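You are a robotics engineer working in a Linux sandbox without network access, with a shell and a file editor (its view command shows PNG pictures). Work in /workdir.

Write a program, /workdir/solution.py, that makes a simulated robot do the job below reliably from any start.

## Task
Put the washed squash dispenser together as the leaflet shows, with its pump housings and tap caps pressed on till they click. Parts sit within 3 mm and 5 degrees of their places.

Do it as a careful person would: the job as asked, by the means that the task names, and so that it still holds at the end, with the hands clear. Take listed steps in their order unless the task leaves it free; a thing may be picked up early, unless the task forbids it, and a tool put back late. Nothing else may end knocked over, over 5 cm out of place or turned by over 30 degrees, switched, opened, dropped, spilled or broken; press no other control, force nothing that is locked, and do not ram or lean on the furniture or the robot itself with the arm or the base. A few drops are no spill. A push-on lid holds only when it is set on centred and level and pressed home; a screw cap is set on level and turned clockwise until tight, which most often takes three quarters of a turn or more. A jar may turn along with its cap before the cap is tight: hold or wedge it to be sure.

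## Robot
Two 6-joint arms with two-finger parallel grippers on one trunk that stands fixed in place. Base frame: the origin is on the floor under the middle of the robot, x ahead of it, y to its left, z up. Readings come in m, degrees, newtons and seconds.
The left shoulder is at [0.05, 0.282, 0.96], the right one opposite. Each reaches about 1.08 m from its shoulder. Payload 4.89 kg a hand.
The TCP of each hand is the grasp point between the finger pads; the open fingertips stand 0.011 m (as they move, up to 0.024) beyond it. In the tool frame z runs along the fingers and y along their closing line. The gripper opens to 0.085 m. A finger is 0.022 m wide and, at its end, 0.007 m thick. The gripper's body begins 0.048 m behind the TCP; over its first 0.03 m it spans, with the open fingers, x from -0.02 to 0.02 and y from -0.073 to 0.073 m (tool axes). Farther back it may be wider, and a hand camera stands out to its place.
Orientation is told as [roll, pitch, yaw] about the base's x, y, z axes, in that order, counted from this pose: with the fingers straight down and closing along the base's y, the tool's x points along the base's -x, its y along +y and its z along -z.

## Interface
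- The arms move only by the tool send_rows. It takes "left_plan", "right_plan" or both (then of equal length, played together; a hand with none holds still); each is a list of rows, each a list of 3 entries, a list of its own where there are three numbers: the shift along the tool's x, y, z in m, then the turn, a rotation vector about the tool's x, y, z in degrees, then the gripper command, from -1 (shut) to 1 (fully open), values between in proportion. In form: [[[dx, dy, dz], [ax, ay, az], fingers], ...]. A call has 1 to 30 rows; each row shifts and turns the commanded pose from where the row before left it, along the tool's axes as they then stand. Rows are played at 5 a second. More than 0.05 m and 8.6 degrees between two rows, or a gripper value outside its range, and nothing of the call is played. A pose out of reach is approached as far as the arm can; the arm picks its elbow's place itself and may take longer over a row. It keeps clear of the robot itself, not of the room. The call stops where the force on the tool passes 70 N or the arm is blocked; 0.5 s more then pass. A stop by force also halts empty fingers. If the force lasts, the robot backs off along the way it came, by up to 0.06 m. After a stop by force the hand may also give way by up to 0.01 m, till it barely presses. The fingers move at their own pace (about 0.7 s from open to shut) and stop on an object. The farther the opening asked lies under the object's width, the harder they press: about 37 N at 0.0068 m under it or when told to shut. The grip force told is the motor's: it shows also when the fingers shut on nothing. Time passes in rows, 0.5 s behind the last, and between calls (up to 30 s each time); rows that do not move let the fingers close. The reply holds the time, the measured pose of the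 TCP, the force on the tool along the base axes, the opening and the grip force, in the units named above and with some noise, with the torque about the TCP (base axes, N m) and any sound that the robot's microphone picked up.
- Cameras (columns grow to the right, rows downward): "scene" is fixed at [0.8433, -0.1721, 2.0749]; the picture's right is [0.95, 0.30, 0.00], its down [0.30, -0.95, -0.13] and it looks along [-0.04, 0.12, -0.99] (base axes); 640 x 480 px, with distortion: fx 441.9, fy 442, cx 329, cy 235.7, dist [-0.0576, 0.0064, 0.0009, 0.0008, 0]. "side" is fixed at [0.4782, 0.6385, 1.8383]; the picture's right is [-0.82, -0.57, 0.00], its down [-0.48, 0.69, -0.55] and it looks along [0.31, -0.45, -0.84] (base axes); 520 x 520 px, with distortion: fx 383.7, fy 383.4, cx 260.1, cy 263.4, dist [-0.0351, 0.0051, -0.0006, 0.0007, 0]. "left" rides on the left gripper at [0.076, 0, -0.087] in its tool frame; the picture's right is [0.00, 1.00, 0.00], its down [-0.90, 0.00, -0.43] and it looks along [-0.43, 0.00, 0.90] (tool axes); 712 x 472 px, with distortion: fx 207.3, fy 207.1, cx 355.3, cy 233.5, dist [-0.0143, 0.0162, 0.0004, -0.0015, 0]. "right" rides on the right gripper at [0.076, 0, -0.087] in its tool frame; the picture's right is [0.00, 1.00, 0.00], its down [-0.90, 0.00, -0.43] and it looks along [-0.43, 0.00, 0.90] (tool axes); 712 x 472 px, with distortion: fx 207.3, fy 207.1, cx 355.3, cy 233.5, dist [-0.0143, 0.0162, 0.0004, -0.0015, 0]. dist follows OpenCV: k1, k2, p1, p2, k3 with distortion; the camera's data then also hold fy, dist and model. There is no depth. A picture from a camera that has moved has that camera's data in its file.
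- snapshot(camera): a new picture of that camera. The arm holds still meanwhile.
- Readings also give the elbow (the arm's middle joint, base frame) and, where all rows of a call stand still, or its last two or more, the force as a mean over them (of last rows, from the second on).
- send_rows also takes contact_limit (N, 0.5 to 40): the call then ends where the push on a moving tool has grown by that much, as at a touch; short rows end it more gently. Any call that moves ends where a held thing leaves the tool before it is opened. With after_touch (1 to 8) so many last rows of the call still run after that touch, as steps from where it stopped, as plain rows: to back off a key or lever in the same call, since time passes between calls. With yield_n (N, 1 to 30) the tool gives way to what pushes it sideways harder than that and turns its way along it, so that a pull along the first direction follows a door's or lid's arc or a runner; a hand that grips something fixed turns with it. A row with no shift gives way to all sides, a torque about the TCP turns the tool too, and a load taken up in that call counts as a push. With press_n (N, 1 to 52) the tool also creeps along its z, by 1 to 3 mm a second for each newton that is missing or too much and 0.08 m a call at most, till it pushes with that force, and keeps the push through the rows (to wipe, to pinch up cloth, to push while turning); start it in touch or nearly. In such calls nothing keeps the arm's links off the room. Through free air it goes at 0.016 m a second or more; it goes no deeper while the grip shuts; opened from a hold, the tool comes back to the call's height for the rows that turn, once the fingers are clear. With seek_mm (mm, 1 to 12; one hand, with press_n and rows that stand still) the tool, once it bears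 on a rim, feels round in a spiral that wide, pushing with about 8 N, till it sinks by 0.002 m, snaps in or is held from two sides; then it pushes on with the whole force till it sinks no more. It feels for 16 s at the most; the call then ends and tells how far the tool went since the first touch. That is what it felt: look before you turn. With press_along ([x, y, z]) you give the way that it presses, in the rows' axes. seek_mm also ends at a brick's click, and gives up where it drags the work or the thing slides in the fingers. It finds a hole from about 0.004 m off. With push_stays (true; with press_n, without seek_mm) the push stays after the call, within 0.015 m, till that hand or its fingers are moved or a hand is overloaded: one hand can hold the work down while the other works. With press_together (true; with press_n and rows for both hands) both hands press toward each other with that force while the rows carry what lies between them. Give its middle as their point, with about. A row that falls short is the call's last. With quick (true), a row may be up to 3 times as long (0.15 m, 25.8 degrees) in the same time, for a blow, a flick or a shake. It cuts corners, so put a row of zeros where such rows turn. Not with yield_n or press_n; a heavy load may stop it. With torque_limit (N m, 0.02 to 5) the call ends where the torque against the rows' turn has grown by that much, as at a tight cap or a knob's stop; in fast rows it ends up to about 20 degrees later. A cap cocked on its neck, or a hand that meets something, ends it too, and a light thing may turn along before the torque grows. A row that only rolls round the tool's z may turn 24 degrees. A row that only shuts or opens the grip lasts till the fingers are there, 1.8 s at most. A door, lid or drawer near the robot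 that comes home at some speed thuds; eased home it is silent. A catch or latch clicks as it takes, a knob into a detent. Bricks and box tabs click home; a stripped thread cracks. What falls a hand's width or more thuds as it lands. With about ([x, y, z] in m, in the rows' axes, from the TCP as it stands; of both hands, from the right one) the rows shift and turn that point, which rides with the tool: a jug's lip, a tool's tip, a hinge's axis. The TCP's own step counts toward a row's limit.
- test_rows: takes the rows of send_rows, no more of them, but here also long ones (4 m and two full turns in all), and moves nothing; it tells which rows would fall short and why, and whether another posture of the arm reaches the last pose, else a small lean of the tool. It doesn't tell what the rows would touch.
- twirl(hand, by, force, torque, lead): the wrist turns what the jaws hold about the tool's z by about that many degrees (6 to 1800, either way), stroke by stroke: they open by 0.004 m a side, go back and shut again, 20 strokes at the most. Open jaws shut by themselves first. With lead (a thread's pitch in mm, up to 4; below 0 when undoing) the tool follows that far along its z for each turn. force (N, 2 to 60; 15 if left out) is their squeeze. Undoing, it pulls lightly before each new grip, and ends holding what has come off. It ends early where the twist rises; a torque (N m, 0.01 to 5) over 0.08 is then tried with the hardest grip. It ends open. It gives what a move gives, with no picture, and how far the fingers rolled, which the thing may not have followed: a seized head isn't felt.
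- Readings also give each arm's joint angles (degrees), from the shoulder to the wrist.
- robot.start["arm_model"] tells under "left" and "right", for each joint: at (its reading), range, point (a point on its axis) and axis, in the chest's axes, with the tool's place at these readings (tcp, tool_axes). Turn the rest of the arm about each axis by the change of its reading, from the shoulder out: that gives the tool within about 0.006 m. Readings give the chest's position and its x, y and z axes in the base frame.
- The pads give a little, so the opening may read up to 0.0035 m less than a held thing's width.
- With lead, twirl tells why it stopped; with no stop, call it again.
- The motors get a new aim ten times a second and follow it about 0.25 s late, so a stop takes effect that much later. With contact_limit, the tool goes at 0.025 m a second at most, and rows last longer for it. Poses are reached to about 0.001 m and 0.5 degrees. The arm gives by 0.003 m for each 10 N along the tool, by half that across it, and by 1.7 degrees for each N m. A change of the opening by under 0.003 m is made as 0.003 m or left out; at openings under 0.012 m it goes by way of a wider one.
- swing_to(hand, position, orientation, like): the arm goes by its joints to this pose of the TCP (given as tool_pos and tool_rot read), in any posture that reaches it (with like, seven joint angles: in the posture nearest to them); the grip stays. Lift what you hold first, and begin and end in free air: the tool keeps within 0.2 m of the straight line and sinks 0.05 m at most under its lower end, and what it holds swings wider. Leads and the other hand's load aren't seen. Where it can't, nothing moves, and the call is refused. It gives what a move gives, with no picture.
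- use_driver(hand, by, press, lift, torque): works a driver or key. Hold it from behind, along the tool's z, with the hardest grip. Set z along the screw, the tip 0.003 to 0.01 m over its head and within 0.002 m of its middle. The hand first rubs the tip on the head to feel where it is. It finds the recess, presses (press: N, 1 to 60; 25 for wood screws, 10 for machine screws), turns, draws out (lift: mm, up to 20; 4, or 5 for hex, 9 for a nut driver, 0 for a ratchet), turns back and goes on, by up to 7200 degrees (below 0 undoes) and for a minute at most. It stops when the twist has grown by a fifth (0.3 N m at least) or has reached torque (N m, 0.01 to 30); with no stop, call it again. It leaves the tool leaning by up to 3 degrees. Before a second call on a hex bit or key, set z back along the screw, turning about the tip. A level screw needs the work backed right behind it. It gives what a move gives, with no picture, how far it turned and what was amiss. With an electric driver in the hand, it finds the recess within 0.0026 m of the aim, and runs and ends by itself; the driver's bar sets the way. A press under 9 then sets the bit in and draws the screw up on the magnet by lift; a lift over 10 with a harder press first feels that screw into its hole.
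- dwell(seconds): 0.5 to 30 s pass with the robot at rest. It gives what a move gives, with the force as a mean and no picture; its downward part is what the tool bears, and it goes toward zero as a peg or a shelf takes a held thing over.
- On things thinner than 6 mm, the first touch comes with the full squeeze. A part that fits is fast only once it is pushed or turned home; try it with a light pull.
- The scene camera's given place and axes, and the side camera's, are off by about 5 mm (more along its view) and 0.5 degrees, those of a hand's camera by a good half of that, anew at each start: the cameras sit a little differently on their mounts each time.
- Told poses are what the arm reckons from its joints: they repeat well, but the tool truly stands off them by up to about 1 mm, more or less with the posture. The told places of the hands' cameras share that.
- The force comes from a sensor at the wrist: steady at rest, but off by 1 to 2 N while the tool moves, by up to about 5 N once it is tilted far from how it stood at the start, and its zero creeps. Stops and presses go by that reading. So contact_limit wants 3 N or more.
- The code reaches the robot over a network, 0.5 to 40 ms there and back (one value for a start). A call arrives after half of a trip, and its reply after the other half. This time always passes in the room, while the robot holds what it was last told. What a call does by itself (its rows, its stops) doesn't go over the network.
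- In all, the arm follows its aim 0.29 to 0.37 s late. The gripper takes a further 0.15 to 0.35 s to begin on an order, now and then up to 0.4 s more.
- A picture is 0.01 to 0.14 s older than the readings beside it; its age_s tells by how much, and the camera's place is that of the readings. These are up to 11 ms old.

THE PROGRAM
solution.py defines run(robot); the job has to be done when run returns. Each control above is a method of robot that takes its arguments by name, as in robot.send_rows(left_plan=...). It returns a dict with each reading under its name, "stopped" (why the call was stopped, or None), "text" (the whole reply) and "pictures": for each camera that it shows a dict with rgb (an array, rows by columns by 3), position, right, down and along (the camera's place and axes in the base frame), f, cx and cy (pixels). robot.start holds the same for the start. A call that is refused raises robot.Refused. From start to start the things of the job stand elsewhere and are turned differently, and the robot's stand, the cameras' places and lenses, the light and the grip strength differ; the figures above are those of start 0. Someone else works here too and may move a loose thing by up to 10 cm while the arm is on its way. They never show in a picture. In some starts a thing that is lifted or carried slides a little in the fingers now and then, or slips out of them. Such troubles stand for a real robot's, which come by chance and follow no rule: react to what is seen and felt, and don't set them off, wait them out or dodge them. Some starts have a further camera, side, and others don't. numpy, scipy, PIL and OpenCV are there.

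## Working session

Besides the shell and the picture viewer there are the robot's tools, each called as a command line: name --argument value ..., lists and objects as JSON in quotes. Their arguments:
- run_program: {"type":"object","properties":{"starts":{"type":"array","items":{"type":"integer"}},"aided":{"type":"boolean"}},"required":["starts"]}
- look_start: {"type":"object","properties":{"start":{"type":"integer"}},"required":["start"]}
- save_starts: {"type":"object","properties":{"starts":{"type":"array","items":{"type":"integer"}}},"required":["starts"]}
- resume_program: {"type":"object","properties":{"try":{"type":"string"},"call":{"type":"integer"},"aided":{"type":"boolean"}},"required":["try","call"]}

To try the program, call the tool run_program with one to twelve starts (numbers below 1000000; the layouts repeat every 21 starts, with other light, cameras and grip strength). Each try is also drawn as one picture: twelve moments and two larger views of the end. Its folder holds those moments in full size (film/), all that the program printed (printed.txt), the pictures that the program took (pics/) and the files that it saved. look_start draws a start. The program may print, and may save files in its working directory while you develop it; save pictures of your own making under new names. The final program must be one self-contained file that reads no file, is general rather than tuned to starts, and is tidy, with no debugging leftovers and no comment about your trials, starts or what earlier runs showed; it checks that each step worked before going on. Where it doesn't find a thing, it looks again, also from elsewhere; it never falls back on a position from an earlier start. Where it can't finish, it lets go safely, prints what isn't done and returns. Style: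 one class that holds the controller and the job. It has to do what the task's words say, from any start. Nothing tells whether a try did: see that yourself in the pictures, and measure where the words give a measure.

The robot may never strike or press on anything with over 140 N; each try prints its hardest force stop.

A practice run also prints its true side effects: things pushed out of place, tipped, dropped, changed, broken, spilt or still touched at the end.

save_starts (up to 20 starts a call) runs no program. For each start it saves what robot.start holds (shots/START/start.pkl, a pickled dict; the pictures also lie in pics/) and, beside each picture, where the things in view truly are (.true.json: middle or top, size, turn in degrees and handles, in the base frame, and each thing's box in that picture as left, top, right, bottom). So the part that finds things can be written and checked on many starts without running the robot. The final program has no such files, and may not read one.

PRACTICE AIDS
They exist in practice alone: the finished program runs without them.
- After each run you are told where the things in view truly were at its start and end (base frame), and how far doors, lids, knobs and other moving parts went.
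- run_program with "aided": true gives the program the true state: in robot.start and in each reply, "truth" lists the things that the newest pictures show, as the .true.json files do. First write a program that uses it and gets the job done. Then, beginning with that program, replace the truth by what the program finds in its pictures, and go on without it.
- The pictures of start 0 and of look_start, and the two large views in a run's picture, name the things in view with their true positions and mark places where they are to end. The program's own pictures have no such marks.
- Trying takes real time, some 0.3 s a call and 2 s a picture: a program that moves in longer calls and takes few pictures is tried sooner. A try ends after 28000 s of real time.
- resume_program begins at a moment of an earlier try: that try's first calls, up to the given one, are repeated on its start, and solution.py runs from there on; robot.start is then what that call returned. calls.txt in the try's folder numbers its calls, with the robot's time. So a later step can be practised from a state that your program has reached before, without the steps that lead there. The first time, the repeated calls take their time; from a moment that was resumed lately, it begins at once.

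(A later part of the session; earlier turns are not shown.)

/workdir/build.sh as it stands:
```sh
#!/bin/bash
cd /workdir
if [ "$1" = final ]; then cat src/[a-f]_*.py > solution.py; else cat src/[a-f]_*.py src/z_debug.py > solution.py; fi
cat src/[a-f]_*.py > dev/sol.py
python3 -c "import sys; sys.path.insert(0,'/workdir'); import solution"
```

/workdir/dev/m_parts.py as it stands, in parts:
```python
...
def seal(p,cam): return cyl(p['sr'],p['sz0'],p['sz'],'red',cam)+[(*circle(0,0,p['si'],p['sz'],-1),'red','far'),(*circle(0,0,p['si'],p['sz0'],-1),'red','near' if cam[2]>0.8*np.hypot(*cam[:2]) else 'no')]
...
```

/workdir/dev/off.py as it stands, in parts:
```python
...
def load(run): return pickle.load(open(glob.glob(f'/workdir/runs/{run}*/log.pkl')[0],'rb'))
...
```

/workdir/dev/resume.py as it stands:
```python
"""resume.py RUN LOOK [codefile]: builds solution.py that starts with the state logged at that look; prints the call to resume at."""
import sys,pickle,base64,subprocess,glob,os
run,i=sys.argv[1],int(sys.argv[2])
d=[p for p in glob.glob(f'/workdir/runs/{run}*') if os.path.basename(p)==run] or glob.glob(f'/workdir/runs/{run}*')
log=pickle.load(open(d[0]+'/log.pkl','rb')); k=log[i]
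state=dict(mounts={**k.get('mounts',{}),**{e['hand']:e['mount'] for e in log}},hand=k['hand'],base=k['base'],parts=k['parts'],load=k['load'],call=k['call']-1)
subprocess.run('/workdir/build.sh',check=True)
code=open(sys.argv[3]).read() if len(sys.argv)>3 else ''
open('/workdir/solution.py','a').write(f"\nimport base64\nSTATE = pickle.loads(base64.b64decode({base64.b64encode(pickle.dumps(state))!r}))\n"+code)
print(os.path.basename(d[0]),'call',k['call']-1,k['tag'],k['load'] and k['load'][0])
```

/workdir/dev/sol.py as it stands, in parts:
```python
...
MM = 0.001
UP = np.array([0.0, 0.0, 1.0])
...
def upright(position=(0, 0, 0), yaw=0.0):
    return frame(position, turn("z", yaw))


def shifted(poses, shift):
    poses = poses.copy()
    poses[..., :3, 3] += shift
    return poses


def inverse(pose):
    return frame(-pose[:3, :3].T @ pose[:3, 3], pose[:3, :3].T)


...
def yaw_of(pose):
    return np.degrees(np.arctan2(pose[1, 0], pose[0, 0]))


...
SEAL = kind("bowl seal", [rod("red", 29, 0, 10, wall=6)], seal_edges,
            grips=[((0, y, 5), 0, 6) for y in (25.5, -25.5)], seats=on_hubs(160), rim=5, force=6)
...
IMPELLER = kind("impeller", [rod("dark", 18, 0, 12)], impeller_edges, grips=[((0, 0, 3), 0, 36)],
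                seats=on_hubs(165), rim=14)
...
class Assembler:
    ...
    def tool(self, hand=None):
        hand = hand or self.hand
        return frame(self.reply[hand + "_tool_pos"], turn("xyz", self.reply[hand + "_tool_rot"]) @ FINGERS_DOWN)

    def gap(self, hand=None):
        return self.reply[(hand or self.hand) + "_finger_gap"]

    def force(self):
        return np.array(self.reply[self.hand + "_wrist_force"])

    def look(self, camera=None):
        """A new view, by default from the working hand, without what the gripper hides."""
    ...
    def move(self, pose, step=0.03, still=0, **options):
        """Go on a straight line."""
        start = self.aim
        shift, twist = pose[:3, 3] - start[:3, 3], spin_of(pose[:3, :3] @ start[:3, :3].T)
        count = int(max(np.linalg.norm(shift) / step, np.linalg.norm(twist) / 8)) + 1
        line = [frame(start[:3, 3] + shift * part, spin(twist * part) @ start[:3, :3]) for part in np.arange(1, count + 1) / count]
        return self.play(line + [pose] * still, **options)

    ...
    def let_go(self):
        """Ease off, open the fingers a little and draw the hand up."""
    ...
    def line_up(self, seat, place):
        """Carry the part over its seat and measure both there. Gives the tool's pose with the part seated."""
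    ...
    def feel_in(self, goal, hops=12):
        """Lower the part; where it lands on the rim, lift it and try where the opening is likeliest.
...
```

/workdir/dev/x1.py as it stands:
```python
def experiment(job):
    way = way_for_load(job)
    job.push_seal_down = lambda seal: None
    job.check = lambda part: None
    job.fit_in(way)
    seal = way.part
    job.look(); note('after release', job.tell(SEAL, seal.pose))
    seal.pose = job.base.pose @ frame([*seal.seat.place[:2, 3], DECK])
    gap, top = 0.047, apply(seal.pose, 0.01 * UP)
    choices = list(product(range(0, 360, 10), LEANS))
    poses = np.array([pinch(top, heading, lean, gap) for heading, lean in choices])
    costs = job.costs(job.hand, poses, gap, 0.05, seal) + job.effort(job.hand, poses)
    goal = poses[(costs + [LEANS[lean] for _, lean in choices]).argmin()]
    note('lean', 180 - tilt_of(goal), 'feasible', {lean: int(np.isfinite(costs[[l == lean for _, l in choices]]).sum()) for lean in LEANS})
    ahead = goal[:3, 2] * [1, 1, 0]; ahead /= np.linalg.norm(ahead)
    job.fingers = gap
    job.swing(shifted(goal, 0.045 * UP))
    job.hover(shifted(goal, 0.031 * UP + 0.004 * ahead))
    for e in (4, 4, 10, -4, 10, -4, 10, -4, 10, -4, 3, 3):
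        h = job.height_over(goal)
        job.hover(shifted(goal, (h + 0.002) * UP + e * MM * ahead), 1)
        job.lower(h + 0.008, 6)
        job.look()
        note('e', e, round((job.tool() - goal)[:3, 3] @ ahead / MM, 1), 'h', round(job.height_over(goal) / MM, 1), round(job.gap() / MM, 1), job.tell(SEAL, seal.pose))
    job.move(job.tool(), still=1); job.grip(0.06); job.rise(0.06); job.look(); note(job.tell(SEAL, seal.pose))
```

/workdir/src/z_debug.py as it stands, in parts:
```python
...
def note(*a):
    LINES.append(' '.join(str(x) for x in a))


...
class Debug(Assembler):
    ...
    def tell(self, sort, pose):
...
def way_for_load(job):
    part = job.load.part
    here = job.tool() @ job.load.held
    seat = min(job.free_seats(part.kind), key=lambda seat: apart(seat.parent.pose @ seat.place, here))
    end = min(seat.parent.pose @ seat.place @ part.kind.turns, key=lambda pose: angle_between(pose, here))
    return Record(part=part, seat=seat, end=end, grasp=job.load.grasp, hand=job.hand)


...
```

resume_program --try "018_start3" --call 77 --aided true

```text
start 3: the program ran to its end; ended at 240 s after 60 calls; force stops 0; side effects: none; picture: runs/021_start3/film.png
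truly, at the start (base frame, m): drip pan middle [0.641, -0.023, 0.751], turned -96.0 degrees; drip grid middle [0.639, 0.297, 0.755], turned -97.0 degrees; bowl seal middle [0.771, 0.531, 0.745], turned -137.0 degrees; pump bush middle [0.62, -0.257, 0.747], turned -80.0 degrees; impeller middle [0.827, -0.274, 0.746], turned -177.0 degrees; spray tube middle [0.641, -0.366, 0.777], turned -96.0 degrees; dispenser bowl middle [0.913, 0.235, 0.808], turned -81.0 degrees; tap piston middle [0.7, -0.456, 0.762], turned 67.0 degrees; bowl lid middle [0.983, 0.422, 0.755], turned 24.0 degrees; bowl seal middle [0.787, 0.382, 0.745], turned -61.0 degrees; pump bush middle [0.69, -0.25, 0.747], turned 37.0 degrees; impeller middle [0.752, -0.286, 0.746], turned -154.0 degrees; spray tube middle [0.636, -0.415, 0.777], turned -96.0 degrees; dispenser bowl middle [0.957, -0.25, 0.808], turned 9.0 degrees; tap piston middle [0.831, -0.321, 0.762], turned -157.0 degrees; bowl lid middle [0.82, -0.496, 0.755], turned 178.0 degrees
truly, at the end (base frame, m): drip pan middle [0.768, 0.001, 0.763], turned -90.0 degrees; drip grid middle [0.767, 0.0, 0.771], turned 90.0 degrees; bowl seal middle [0.771, 0.531, 0.745], turned -137.0 degrees; pump bush middle [0.62, -0.257, 0.747], turned -80.0 degrees; impeller middle [0.827, -0.274, 0.746], turned -177.0 degrees; spray tube middle [0.641, -0.366, 0.777], turned -96.0 degrees; dispenser bowl middle [0.913, 0.235, 0.808], turned -81.0 degrees; tap piston middle [0.7, -0.456, 0.762], turned 67.0 degrees; bowl lid middle [0.983, 0.422, 0.755], turned 24.0 degrees; bowl seal middle [0.9, 0.063, 0.901], turned -84.0 degrees; pump bush middle [0.69, -0.25, 0.747], turned 37.0 degrees; impeller middle [0.752, -0.286, 0.746], turned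 -154.0 degrees; spray tube middle [0.636, -0.415, 0.777], turned -96.0 degrees; dispenser bowl middle [0.957, -0.25, 0.808], turned 9.0 degrees; tap piston middle [0.831, -0.321, 0.762], turned -157.0 degrees; bowl lid middle [0.82, -0.496, 0.755], turned 178.0 degrees
seal 74s
```

```bash
cd /workdir && grep -v "^   look\|fit\|lower.*touch" runs/021_start3/notes.txt | cut -c1-140 | head -36
```

```text
after release truth-est [-1. -1. -4.] tilt 4 yaw 0
lean 39.99999999999997 feasible {40: 0, 32: 0, 48: 0, 24: 0, 55: 0, 14: 0, -15: 0, -24: 0, -32: 0, -40: 0}
e 4 4.7 h 23.3 47.1 truth-est [-1. -1. 22.] tilt 1 yaw 0
e 4 3.5 h 23.1 46.7 truth-est [-1. -1. 22.] tilt 1 yaw 0
e 10 10.9 h 22.4 46.7 truth-est [-1. -1. 23.] tilt 0 yaw 0
e -4 -4.8 h 22.4 46.7 truth-est [-1. -1. 22.] tilt 0 yaw 0
e 10 10.1 h 22.2 46.7 truth-est [-1. -1. 22.] tilt 0 yaw 0
e -4 -4.1 h 22.2 46.7 truth-est [-1. -1. 22.] tilt 0 yaw 0
e 10 10.2 h 21.7 46.7 truth-est [-1. -1. 21.] tilt 1 yaw 0
e -4 -4.3 h 21.5 46.7 truth-est [-1. -1. 21.] tilt 1 yaw 0
e 10 10.1 h 21.2 46.7 truth-est [-1. -1. 21.] tilt 1 yaw 0
e -4 -4.3 h 21.5 46.7 truth-est [-1. -1. 21.] tilt 1 yaw 0
e 3 3.0 h 21.2 46.7 truth-est [-1. -1. 21.] tilt 1 yaw 0
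e 3 2.9 h 21.2 46.7 truth-est [-1. -1. 21.] tilt 1 yaw 0
truth-est [-1. -1. 21.] tilt 1 yaw 0
```

```bash
cd /workdir && python3 - <<'E'
s=open('dev/x1.py').read()
s=s.replace("poses, gap, 0.05, seal)","poses, 0.056, 0.05, seal)")
a=s.index("    for e in"); b=s.index("    job.move(job.tool(), still=1)")
s=s[:a]+'''    free = job.force()
    for i in range(34):
        push = job.force() - free
        if push[2] > 35: break
        job.move(shifted(job.aim, np.clip(push * [0.22, 0.22, 0], -2, 2) * MM - 0.002 * UP), still=2)
        if i % 2: job.look()
        note((job.tool() - goal)[:3, 3] / MM, job.force() - free, round(job.gap() / MM, 1), job.reply[job.hand + '_grip_force'], job.tell(SEAL, seal.pose)[19:] if i % 2 else '')
'''+s[b:]
open('dev/x1.py','w').write(s)
E
python3 dev/resume.py 018_start3 20 dev/x1.py
```

```text
018_start3 call 77 run/install/fit_in/line_up bowl seal
```

resume_program --try "018_start3" --call 77 --aided true

```text
start 3: the program ran to its end; ended at 227 s after 57 calls; force stops 0; side effects: sd seal1 is still touched; picture: runs/022_start3/film.png
truly, at the start (base frame, m): drip pan middle [0.641, -0.023, 0.751], turned -96.0 degrees; drip grid middle [0.639, 0.297, 0.755], turned -97.0 degrees; bowl seal middle [0.771, 0.531, 0.745], turned -137.0 degrees; pump bush middle [0.62, -0.257, 0.747], turned -80.0 degrees; impeller middle [0.827, -0.274, 0.746], turned -177.0 degrees; spray tube middle [0.641, -0.366, 0.777], turned -96.0 degrees; dispenser bowl middle [0.913, 0.235, 0.808], turned -81.0 degrees; tap piston middle [0.7, -0.456, 0.762], turned 67.0 degrees; bowl lid middle [0.983, 0.422, 0.755], turned 24.0 degrees; bowl seal middle [0.787, 0.382, 0.745], turned -61.0 degrees; pump bush middle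 [0.69, -0.25, 0.747], turned 37.0 degrees; impeller middle [0.752, -0.286, 0.746], turned -154.0 degrees; spray tube middle [0.636, -0.415, 0.777], turned -96.0 degrees; dispenser bowl middle [0.957, -0.25, 0.808], turned 9.0 degrees; tap piston middle [0.831, -0.321, 0.762], turned -157.0 degrees; bowl lid middle [0.82, -0.496, 0.755], turned 178.0 degrees
truly, at the end (base frame, m): drip pan middle [0.768, 0.001, 0.763], turned -90.0 degrees; drip grid middle [0.767, 0.0, 0.771], turned 90.0 degrees; bowl seal middle [0.771, 0.531, 0.745], turned -137.0 degrees; pump bush middle [0.62, -0.257, 0.747], turned -80.0 degrees; impeller middle [0.827, -0.274, 0.746], turned -177.0 degrees; spray tube middle [0.641, -0.366, 0.777], turned -96.0 degrees; dispenser bowl middle [0.913, 0.235, 0.808], turned -81.0 degrees; tap piston middle [0.7, -0.456, 0.762], turned 67.0 degrees; bowl lid middle [0.983, 0.422, 0.755], turned 24.0 degrees; bowl seal middle [0.9, 0.063, 0.88], turned -84.0 degrees; pump bush middle [0.69, -0.25, 0.747], turned 37.0 degrees; impeller middle [0.752, -0.286, 0.746], turned -154.0 degrees; spray tube middle [0.636, -0.415, 0.777], turned -96.0 degrees; dispenser bowl middle [0.957, -0.25, 0.808], turned 9.0 degrees; tap piston middle [0.831, -0.321, 0.762], turned -157.0 degrees; bowl lid middle [0.82, -0.496, 0.755], turned 178.0 degrees
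~~^^^^^
  File "solution.py", line 1413, in experiment
    job.move(job.tool(), still=1); job.grip(0.06); job.rise(0.06); job.look(); note(job.tell(SEAL, seal.pose))
    ~~~~~~~~^^^^^^^^^^^^^^^^^^^^^
  File "solution.py", line 759, in move
    return self.play(line + [pose] * still, **options)
           ~~~~~~~~~^^^^^^^^^^^^^^^^^^^^^^^^^^^^^^^^^^
  File "solution.py", line 749, in play
    raise RuntimeError(f"the arm was stopped: {self.reply['stopped']}")
RuntimeError: the arm was stopped: stopped in row 2 (left hand): the held thing left the tool; the commanded pose is now the measured one

seal 85s
```

```bash
cd /workdir && grep -v "^   look\|fit\|lower.*touch" runs/022_start3/notes.txt | cut -c1-140 | head -40
```

```text
after release truth-est [-1. -1. -6.] tilt 5 yaw 0
lean 39.99999999999997 feasible {40: 13, 32: 13, 48: 12, 24: 13, 55: 12, 14: 10, -15: 13, -24: 15, -32: 15, -40: 16}
[ 3.7  1.3 28.9] [ 0.1 -0.3  0. ] 46.7 0.0 
[ 3.8  1.5 27. ] [ 0.7 -0.5 -0.2] 46.7 0.1 19.] tilt 5 yaw 0
[ 4.2  0.9 25.1] [ 0.5  0.  -0.1] 46.7 0.0 
[ 4.4  0.9 24.1] [ 0.8 -0.1  2.4] 46.7 0.4 19.] tilt 5 yaw 0
[ 4.   1.  23.4] [0.4 0.  4.6] 47.1 0.3 
[ 3.8  1.3 21.8] [0.  0.2 4.8] 47.1 0.4 20.] tilt 2 yaw 0
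[ 3.8  1.  21. ] [-1.3  1.8  6.6] 47.5 1.9 
[ 3.7  1.2 20.8] [0.  0.8 9.2] 47.1 2.6 20.] tilt 2 yaw 0
[ 3.7  1.3 20.6] [-2.4  0.3 12. ] 47.1 1.5 
[ 3.6  1.3 20.5] [-0.5  1.3 13.9] 47.1 2.2 20.] tilt 1 yaw 0
[ 3.5  1.6 19.1] [ 2.1 -0.8 14.6] 47.5 2.4 
[ 4.   1.5 17.5] [ 0.9  0.8 16.4] 47.5 2.2 15.] tilt 5 yaw 0
[ 4.   1.6 16.5] [ 0.3  1.1 17.1] 47.5 2.6 
[ 3.9  1.7 16.3] [ 1.7 -0.5 19.6] 47.5 2.2 13.] tilt 6 yaw 0
[ 4.   1.6 16. ] [-2.5  0.4 22. ] 47.9 3.5 
[ 4.   1.9 13.9] [ 1.   0.1 22.5] 47.9 4.1 11.] tilt 6 yaw 0
[ 4.   1.8 13.5] [-0.6  1.8 25.4] 47.9 3.4 
[ 3.8  1.9 10.5] [ 1.7  0.1 22.9] 47.9 3.6  8.] tilt 6 yaw 0
[ 3.9  1.8 10.1] [-2.8  1.2 25.2] 47.9 4.3 
[3.8 1.9 9.4] [-0.6 -0.2 27.7] 47.9 5.3  7.] tilt 6 yaw 0
[3.6 2.2 5.3] [ 0.7  0.1 24.6] 47.9 4.8 
[3.7 2.2 4.5] [-0.8 -0.6 26.5] 47.9 4.6  2.] tilt 6 yaw 0
[ 3.2  1.9 -0.7] [ 0.  -0.3 21.4] 47.9 4.2 
[ 3.3  1.8 -0.7] [-3.2  1.1 24.8] 47.9 4.8  0.] tilt 0 yaw 0
[ 3.2  1.8 -0.8] [ 0.7  0.3 27.6] 47.9 4.8 
[ 3.1  1.9 -0.8] [ 1.1  0.6 30.5] 47.9 5.2  0.] tilt 0 yaw 0
[ 3.1  2.  -0.9] [-1.4  0.2 34. ] 48.3 6.1 
[ 3.   2.  -0.9] [ 0.5  1.  36.9] 48.3 6.5  0.] tilt 0 yaw 0
   TEXT #134 ['stopped in row 2 (left hand): the held thing left the tool; the commanded pose is now the measured one']
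Traceback (most recent call last):
  File "solution.py", line 1378, in run
    experiment(job) if STATE else job.run()
    ~~~~~~~~~~^^^^^
  File "solution.py", line 1413, in experiment
    job.move(job.tool(), still=1); job.grip(0.06); job.rise(0.06); job.look(); note(job.tell(SEAL, seal.pose))
    ~~~~~~~~^^^^^^^^^^^^^^^^^^^^^
  File "solution.py", line 759, in move
    return self.play(line + [pose] * still, **options)
```

```bash
cd /workdir
cat > dev/x2.py <<'E'
def experiment(job):
    way = way_for_load(job)
    seat = way.seat
    place = upright(seat.place[:3, 3], yaw_of(inverse(seat.parent.pose) @ way.end))
    goal = job.line_up(seat, place)
    job.feel_in(goal, 1)
    free = job.force()
    for i in range(30):
        push = job.force() - free
        if push[2] > 40: break
        job.move(shifted(job.aim, np.clip(push * [0.22, 0.22, 0], -2, 2) * MM - 0.002 * UP), still=2)
        if i % 3 == 2: job.look()
        note((job.tool() - goal)[:3, 3] / MM, job.force() - free, round(job.gap() / MM, 1), job.tell(IMPELLER, job.tool() @ job.load.held) if i % 3 == 2 else '')
    job.let_go(); job.look(); note(job.tell(IMPELLER, seat.parent.pose @ place))
E
python3 dev/resume.py 018_start1 49 dev/x2.py
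```

```text
018_start1 call 236 run/install/fit_in/line_up impeller
```

resume_program --try "018_start1" --call 236 --aided true

```text
start 1: the program ran to its end; ended at 504 s after 35 calls; force stops 0; side effects: none; picture: runs/023_start1/film.png
truly, at the start (base frame, m): drip pan middle [0.673, -0.039, 0.751], turned -90.0 degrees; drip grid middle [0.641, 0.301, 0.755], turned -88.0 degrees; bowl seal middle [0.778, 0.461, 0.745], turned -85.0 degrees; pump bush middle [0.639, -0.183, 0.747], turned 30.0 degrees; impeller middle [0.862, -0.373, 0.746], turned -60.0 degrees; spray tube middle [0.664, -0.334, 0.777], turned -113.0 degrees; dispenser bowl middle [0.879, 0.233, 0.808], turned -85.0 degrees; tap piston middle [0.725, -0.261, 0.762], turned -66.0 degrees; bowl lid middle [0.983, 0.433, 0.755], turned 35.0 degrees; bowl seal middle [0.67, 0.526, 0.745], turned -129.0 degrees; pump bush middle [0.62, -0.222, 0.747], turned 120.0 degrees; impeller middle [0.775, -0.33, 0.746], turned -154.0 degrees; spray tube middle [0.645, -0.381, 0.777], turned -113.0 degrees; dispenser bowl middle [1.044, -0.243, 0.808], turned 93.0 degrees; tap piston middle [0.658, -0.248, 0.762], turned 110.0 degrees; bowl lid middle [0.909, -0.522, 0.755], turned -169.0 degrees
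truly, at the end (base frame, m): drip pan middle [0.768, -0.001, 0.763], turned -90.0 degrees; drip grid middle [0.767, 0.0, 0.771], turned 90.0 degrees; bowl seal middle [0.9, 0.062, 0.899], turned -115.0 degrees; pump bush middle [0.9, -0.064, 0.912], turned 67.0 degrees; impeller middle [0.862, -0.373, 0.746], turned -60.0 degrees; spray tube middle [0.664, -0.334, 0.777], turned -113.0 degrees; dispenser bowl middle [0.879, 0.233, 0.808], turned -85.0 degrees; tap piston middle [0.725, -0.261, 0.762], turned -66.0 degrees; bowl lid middle [0.983, 0.433, 0.755], turned 35.0 degrees; bowl seal middle [0.9, -0.064, 0.883], turned -176.0 degrees; pump bush middle [0.9, 0.062, 0.912], turned 139.0 degrees; impeller middle [0.9, -0.064, 0.911], turned -127.0 degrees; spray tube middle [0.645, -0.381, 0.777], turned -113.0 degrees; dispenser bowl middle [1.044, -0.243, 0.808], turned 93.0 degrees; tap piston middle [0.658, -0.248, 0.762], turned 110.0 degrees; bowl lid middle [0.909, -0.522, 0.755], turned -169.0 degrees
impe 81s
```

```bash
cd /workdir && grep -v "^   look\|fit" runs/023_start1/notes.txt | cut -c1-140 | head -40
```

```text
   lower #247 touch [ 0.1 -0.6  3.7] F [0.4 0.3 1.1]
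[ 0.1 -0.6  3.6] [-0.3  0.4  2.7] 35.2 
[ 0.1 -0.7  3.5] [-0.7  0.3  6.3] 35.2 
[ 0.1 -0.5  3.5] [-0.4 -0.9  9.4] 35.2 truth-est [-0. -1. -0.] tilt 1 yaw 0
[ 0.3 -0.6  3.3] [-1.3  0.4 12.9] 35.2 
[-0.3 -1.   2.9] [-1.9 -1.3 14.7] 34.8 
[ 0.  -0.6  2.4] [-1.4 -0.4 17.2] 34.8 truth-est [-0. -1. -0.] tilt 2 yaw 0
[-0.7 -1.1  1.9] [-0.1  0.1 20.7] 34.4 
[-0.9 -1.1  1.6] [ 0.1 -0.1 22.2] 34.4 
[-0.5 -1.1  0.6] [ 0.1  0.4 23.4] 34.4 truth-est [-0. -0.  1.] tilt 3 yaw 0
[-0.6 -1.  -0.7] [-0.1  0.5 26.4] 34.4 
[-0.5 -1.  -1.8] [ 0.1  0.6 28. ] 34.4 
[-0.4 -0.8 -2.3] [-0.5  0.6 30.4] 34.4 truth-est [-0. -1.  3.] tilt 1 yaw 0
[-0.4 -0.8 -2.4] [-0.6  0.2 33.3] 34.4 
[-0.3 -0.9 -2.4] [-0.6  0.4 36.9] 34.4 
[-0.3 -0.9 -2.5] [-0.9  0.6 40.3] 34.4 truth-est [-0. -1.  3.] tilt 1 yaw 0
truth-est [-0. -1.  0.] tilt 1 yaw 0
```

```bash
cd /workdir && grep -h -B1 "press" runs/018_*/notes.txt | grep -A1 snap | grep press | cut -c1-90; echo; for s in 1 3 4 5 14; do awk -v s=$s '/^==/{k=$4" "$5} /fit measure_load/{gsub(/[\[\]]/," "); if ($5^2+$6^2+$7^2>2.2 || $8^2+$9^2+$10^2>2) print s,k,$0}' runs/018_start$s/notes.txt; done | grep -v seal | cut -c1-120; echo; grep -h -A1 "fit check" runs/018_start5/notes.txt runs/018_start3/notes.txt | grep -v "^--" | paste - - | sed 's/   */ /g;s/fit check//;s/placed//;s/truth-est//' | cut -c1-120 | sort -k11 | grep -v "seal\|impeller"; grep -B12 "passed its limit" runs/018_start4/notes.txt | cut -c1-150 | head -14
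```

```text
   press True 5 steps [-0.3 -0.2 -1.5] F [-0.9 -0.7 17.8]
   press True 12 steps [-0.2 -0.5 -3.1] F [ 1.7 -1.6 30. ]
   press True 13 steps [-0.5  0.8 -2.8] F [ 1.1  0.7 33.6]
   press True 10 steps [ 1.   0.  -1.1] F [-24.   -0.4  28.8]
   press True 4 steps [ 1.2  0.3 -0.9] F [-10.2  -2.1  11.6]
   press True 12 steps [-0.6  0.5 -0.5] F [ 1.5  0.7 33.2]
   press True 11 steps [-0.7  0.2 -1.9] F [-1.9 -0.6 29.5]
   press True 9 steps [-0.6 -0.6 -1. ] F [-0.1 -1.5 23.1]
   press True 9 steps [ 2.2  0.6 -0.9] F [-20.8  -1.   24.6]
   press True 7 steps [ 1.   0.5 -0.9] F [-18.7  -1.5  21.1]

1 drip pan    fit measure_load 0.51/38 d  -2.8 -0. -0.1   -0. -0.3 0.  
1 drip pan    fit measure_load 0.31/23 d  -1.3 0. -0.1   -0.1 -0.6 -1.3 
1 impeller right    fit measure_load 0.21/7 d  2. 0. 0.   -0. 0. -0. 
3 impeller left    fit measure_load 0.26/8 d  -1.8 -0. 0.2    0. -0.1 -0.  
3 impeller left    fit measure_load 0.39/12 d  -2.3 0. 0.    -0. -0. 0. 
3 impeller left    fit measure_load 0.42/13 d  -1.9 0. 0.1   -0. -0. 0. 
3 impeller left    fit measure_load 0.42/13 d  -2.3 0. 0.    -0. -0. 0. 
3 impeller left    fit measure_load 0.45/14 d  -2. 0. 0.1   -0. -0. 0. 
3 impeller right    fit measure_load 0.32/11 d  -2.6 -0. 0.     0. -0. -0. 
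3 impeller right    fit measure_load 0.32/11 d  -2.4 0. 0.    -0. -0. 0. 
3 dispenser bowl    fit measure_load 0.80/129 d  -1.5 0.1 0.9   -0.4 0.7 -0.  
3 dispenser bowl    fit measure_load 0.93/150 d  -2. 0.1 -0.5    0. 0.3 -0.5 
3 dispenser bowl    fit measure_load 0.53/111 d  -2. -0. -0.7   -0.1 0.2 0.3 
3 dispenser bowl    fit measure_load 0.50/104 d  -2.8 0. -0.4   -0.2 0.5 -0.2 
3 dispenser bowl    fit measure_load 0.53/110 d  -2.7 -0. -0.4   -0.2 0.5 -0.2 
4 impeller right    fit measure_load 0.29/10 d  -2.9 -0. 0.     0. -0.1 -0.  
5 dispenser bowl    fit measure_load 0.89/144 d  -2.5 0. -0.8   -0.1 0. 0.2 
5 dispenser bowl    fit measure_load 0.77/128 d  -2.9 -0.1 -0.7    0. 1.3 -0.3 
14 impeller right    fit measure_load 0.30/10 d  -2.5 0. 0.    -0. -0. 0. 
14 impeller right    fit measure_load 0.36/12 d  -2.6 -0. 0.     0. -0.1 -0.  
14 impeller right    fit measure_load 0.27/9 d  -2.5 -0. 0.     0. -0. -0. 
14 impeller right    fit measure_load 0.36/12 d  -2.5 -0. 0.     0. -0.1 -0.  
14 impeller right    fit measure_load 0.22/7 d  -2. -0. 0.    0. -0. -0. 
14 impeller right    fit measure_load 0.31/10 d  -2.1 -0. 0.     0. -0. -0. 

  0.55/22 d [-0.1 -0.2 0.1] [ 0. -0.1 -0. ]	  pump bush  [-0. 1. 1.] tilt 0 yaw 0
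  0.50/20 d [-0.8 -0.3 0.1] [ 0.1 -0.3 -0. ]	  pump bush  [-1. 1. -0.] tilt 0 yaw 0
  0.72/29 d [-0.7 0. 0. ] [-0. -0.2 0. ]	  pump bush  [-1. 1. -0.] tilt 0 yaw 0
  1.00/83 d [-0.9 -0.4 1.3] [ 0.3 -0.4 -0. ]	  pump housing 
  1.00/95 d [-0.9 -0.1 0.7] [ 0.3 -0.6 -0. ]	  pump housing 
  1.00/52 d [-0. -0.2 0.1] [ 0. -0.1 -0. ]	  spray tube  [-0. 1. 0.] tilt 0 yaw 0
  0.71/55 d [ 0.8 0.2 -0.5] [-0.2 -0.2 0. ]	  tap cap 
  0.72/56 d [ 0.5 0. -0.5] [-0.2 -0.1 0. ]	  tap cap 
  0.71/55 d [ 1.1 1.1 -0.3] [-0.6 -0.1 0. ]	  tap cap  [ 1. 1. -1.] tilt 0 yaw 0
  0.71/55 d [ 0.6 0.7 -0.3] [-0.4 -0.2 0. ]	  tap cap  [ 1. 127. -2.] tilt 0 yaw 0
  0.45/20 d [ 1.9 -0.2 0.5] [-0. 1.3 -0. ]	  tap piston  [ 1. -1. -0.] tilt 0 yaw 0
  0.77/34 d [ 0. -0.1 -0.2] [-0.1 -0.2 0. ]	  tap piston  [-1. -0. -0.] tilt 0 yaw 0
  0.75/33 d [ 0.2 0.3 -0.1] [-0. 0.1 -0. ]	  tap piston  [1. 1. 1.] tilt 0 yaw 0
  0.72/159 d [-0.9 -0.2 -1.7] [-0.1 0.8 -0.2]	  dispenser bowl  [ 0. 1. -0.] tilt 0 yaw -0
  1.00/72 d [-0.6 -0.7 0.7] [0.4 0.6 0.1]	  bowl lid  [-1. -1. 1.] tilt 0 yaw -0
  0.44/106 d [-1.4 0.4 -0.1] [-0.4 0.5 -0.5]	  dispenser bowl  [-1. 0. 1.] tilt 0 yaw -0
  0.69/151 d [-0.9 -0.4 0.4] [-0.1 0.5 -0.1]	  dispenser bowl  [-1. 0. 1.] tilt 0 yaw -0
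  1.00/95 d [-1. -0.4 1. ] [ 0.3 -0.4 -0. ]	  pump housing 
  0.98/51 d [ 0. -0.1 -0. ] [-0.2 -0.1 0. ]	  spray tube  [ 0. 1. -0.] tilt 0 yaw 0
  0.74/31 d [ 0.1 -0.2 -0.2] [ 0.1 -0. -0. ]	  tap piston  [0. 1. 0.] tilt 0 yaw 0
  0.67/140 d [-0.2 0.4 0.3] [-0.1 -0.2 0. ]	  dispenser bowl  [ 1. 0. -0.] tilt 0 yaw 0
  0.50/20 d [-0.2 0. 0.2] [-0. -0.1 0. ]	  pump bush  [-1. -0. -0.] tilt 0 yaw 0
  0.70/59 d [-0. 0.3 0.6] [ 0.2 -0.5 -0.3]	  drip grid  [-1. -0. -0.] tilt 0 yaw 0
  1.00/85 d [0.5 0.3 0.8] [ 0.2 -0.4 0.1]	  drip grid  [0. 0. 0.] tilt 0 yaw 0
  0.98/93 d [-1.4 0.2 1.9] [-0.1 -0.2 0. ]	  pump housing  [ -1. 128. 0.] tilt 0 yaw 0
  0.99/71 d [0.2 0.2 0.3] [ 0.1 -0.1 -0.5]	  bowl lid  [0. 1. 1.] tilt 0 yaw -0
  0.96/88 d [-2. -1.6 -1.2] [ 0.7 -0.2 0.4]	  drip pan  [ 0. 0. -0.] tilt 0 yaw 0
  0.84/77 d [-1.7 -0.8 -1.6] [ 1. -0.5 -0.1]	  drip pan  [-0. 1. 0.] tilt 0 yaw -1
  1.00/52 d [0.1 0.4 0.1] [-0. -0.1 0. ]	  spray tube  [-0. 1. -0.] tilt 0 yaw 0
  1.00/52 d [0.1 0.4 0.1] [-0.1 -0.1 0. ]	  spray tube  [-1. 1. -0.] tilt 0 yaw 0
   lower #508 touch [-0.4  0.6  5. ] F [-0.1  0.2  1.4]
   lower #513 touch [0.7 0.  5. ] F [0.2 0.7 1.5]
   lower #518 touch [0.2 0.9 4.9] F [-0.8  0.1  1.1]
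   lower #523 touch [-0.9 -0.5  4.9] F [-0.1 -0.3  1.2]
   lower #528 touch [ 0.5 -1.1  4.9] F [-0.2 -0.1  1.7]
   lower #533 touch [-0.5  0.7  4.9] F [0.4 0.7 1.3]
   lower #538 touch [0.9 0.6 4.8] F [-0.2  0.   1. ]
   lower #542 touch [-0.1  0.2  4.9] F [-0.1  0.5  1.1]
   lower #547 touch [ 0.2 -0.8  5. ] F [-0.3  0.3  1.2]
   lower #552 touch [ 1.2 -0.4  4.9] F [ 0.4 -0.7  1.1]
   lower #557 touch [-1.1  0.5  4.9] F [-0.3  0.6  1. ]
PRINT trying again: the pump housing doesn't go in
   TEXT #562 ['stopped in row 18 (right hand): the force on the tool passed its limit at 100 N (the readings are from after the stop); the commanded p
PRINT stopped: the arm was stopped: stopped in row 18 (right hand): the force on the tool passed its limit at 100 N (the readings are from after the s
```

```bash
cd /workdir && ls -la . src dev && wc -l src/* && cat build.sh
```

```text
.:
total 112
drwxr-xr-x  8 agent agent  4096 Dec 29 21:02 .
drwxr-xr-x 22 root  root   4096 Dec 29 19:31 ..
-rwxr-xr-x  1 agent agent   245 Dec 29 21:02 build.sh
drwxr-xr-x  2 agent agent  4096 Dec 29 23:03 dev
drwxr-xr-x  2 agent agent  4096 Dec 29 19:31 pics
drwxr-xr-x 32 agent agent  4096 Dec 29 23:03 runs
drwxr-xr-x 22 agent agent  4096 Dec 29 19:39 shots
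-rw-r--r--  1 agent agent 73551 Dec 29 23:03 solution.py
drwxr-xr-x  2 agent agent  4096 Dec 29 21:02 src
drwxr-xr-x  3 agent agent  4096 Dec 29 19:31 start0

dev:
total 248
drwxr-xr-x 2 agent agent  4096 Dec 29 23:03 .
drwxr-xr-x 8 agent agent  4096 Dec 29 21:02 ..
-rw-r--r-- 1 agent agent   738 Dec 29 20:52 allrect.py
-rw-r--r-- 1 agent agent  2846 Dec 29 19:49 ba.py
-rw-r--r-- 1 agent agent   793 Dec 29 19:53 base1.pkl
-rw-r--r-- 1 agent agent  2807 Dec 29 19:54 base2.pkl
-rw-r--r-- 1 agent agent   293 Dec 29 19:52 cal0.pkl
-rw-r--r-- 1 agent agent 16309 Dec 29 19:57 core.py
-rw-r--r-- 1 agent agent   295 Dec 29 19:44 crop.py
-rw-r--r-- 1 agent agent  1499 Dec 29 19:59 e1.py
-rw-r--r-- 1 agent agent  1531 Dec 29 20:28 e2.py
-rw-r--r-- 1 agent agent  1423 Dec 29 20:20 e3.py
-rw-r--r-- 1 agent agent  1454 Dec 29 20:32 e4.py
-rw-r--r-- 1 agent agent   719 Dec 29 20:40 e5.py
-rw-r--r-- 1 agent agent  1061 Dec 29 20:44 e6.py
-rw-r--r-- 1 agent agent   359 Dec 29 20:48 e7.py
-rw-r--r-- 1 agent agent  7340 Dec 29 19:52 ef.py
-rw-r--r-- 1 agent agent 12644 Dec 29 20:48 exp.py
-rw-r--r-- 1 agent agent  1071 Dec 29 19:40 geo.py
-rw-r--r-- 1 agent agent  4679 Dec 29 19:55 grip.pkl
-rw-r--r-- 1 agent agent  2544 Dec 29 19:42 lib0.py
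-rw-r--r-- 1 agent agent  4068 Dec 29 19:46 lib1.py
-rw-r--r-- 1 agent agent  2774 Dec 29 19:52 m_base.py
-rw-r--r-- 1 agent agent  3590 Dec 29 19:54 m_grip.py
-rw-r--r-- 1 agent agent  4900 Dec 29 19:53 m_parts.py
-rw-r--r-- 1 agent agent  2037 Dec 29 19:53 m_parts2.py
-rw-r--r-- 1 agent agent   630 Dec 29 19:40 mont.py
-rw-r--r-- 1 agent agent  1373 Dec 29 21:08 off.py
-rwxr-xr-x 1 agent agent   136 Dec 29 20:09 pr.sh
-rw-r--r-- 1 agent agent  1782 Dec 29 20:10 rect.py
-rw-r--r-- 1 agent agent   880 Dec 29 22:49 resume.py
-rw-r--r-- 1 agent agent 59997 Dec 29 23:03 sol.py
-rw-r--r-- 1 agent agent  1290 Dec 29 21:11 stock.py
-rw-r--r-- 1 agent agent   417 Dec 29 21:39 v.py
-rw-r--r-- 1 agent agent   967 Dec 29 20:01 v1.py
-rw-r--r-- 1 agent agent   668 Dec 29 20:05 vl.py
-rw-r--r-- 1 agent agent  1512 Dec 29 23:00 x1.py
-rw-r--r-- 1 agent agent   705 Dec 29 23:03 x2.py
-rw-r--r-- 1 agent agent   744 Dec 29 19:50 zoom.py

src:
total 88
drwxr-xr-x 2 agent agent  4096 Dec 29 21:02 .
drwxr-xr-x 8 agent agent  4096 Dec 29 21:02 ..
-rw-r--r-- 1 agent agent  9599 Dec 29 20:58 a_geometry.py
-rw-r--r-- 1 agent agent  6238 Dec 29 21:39 b_outlines.py
-rw-r--r-- 1 agent agent  5447 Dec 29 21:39 c_parts.py
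-rw-r--r-- 1 agent agent  5525 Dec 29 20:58 d_cameras.py
-rw-r--r-- 1 agent agent  5573 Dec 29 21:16 e_finder.py
-rw-r--r-- 1 agent agent 27615 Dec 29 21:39 f_job.py
-rw-r--r-- 1 agent agent  7330 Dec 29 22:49 z_debug.py
  227 src/a_geometry.py
  162 src/b_outlines.py
   75 src/c_parts.py
  109 src/d_cameras.py
  104 src/e_finder.py
  541 src/f_job.py
  166 src/z_debug.py
 1384 total
#!/bin/bash
cd /workdir
if [ "$1" = final ]; then cat src/[a-f]_*.py > solution.py; else cat src/[a-f]_*.py src/z_debug.py > solution.py; fi
cat src/[a-f]_*.py > dev/sol.py
python3 -c "import sys; sys.path.insert(0,'/workdir'); import solution"
```

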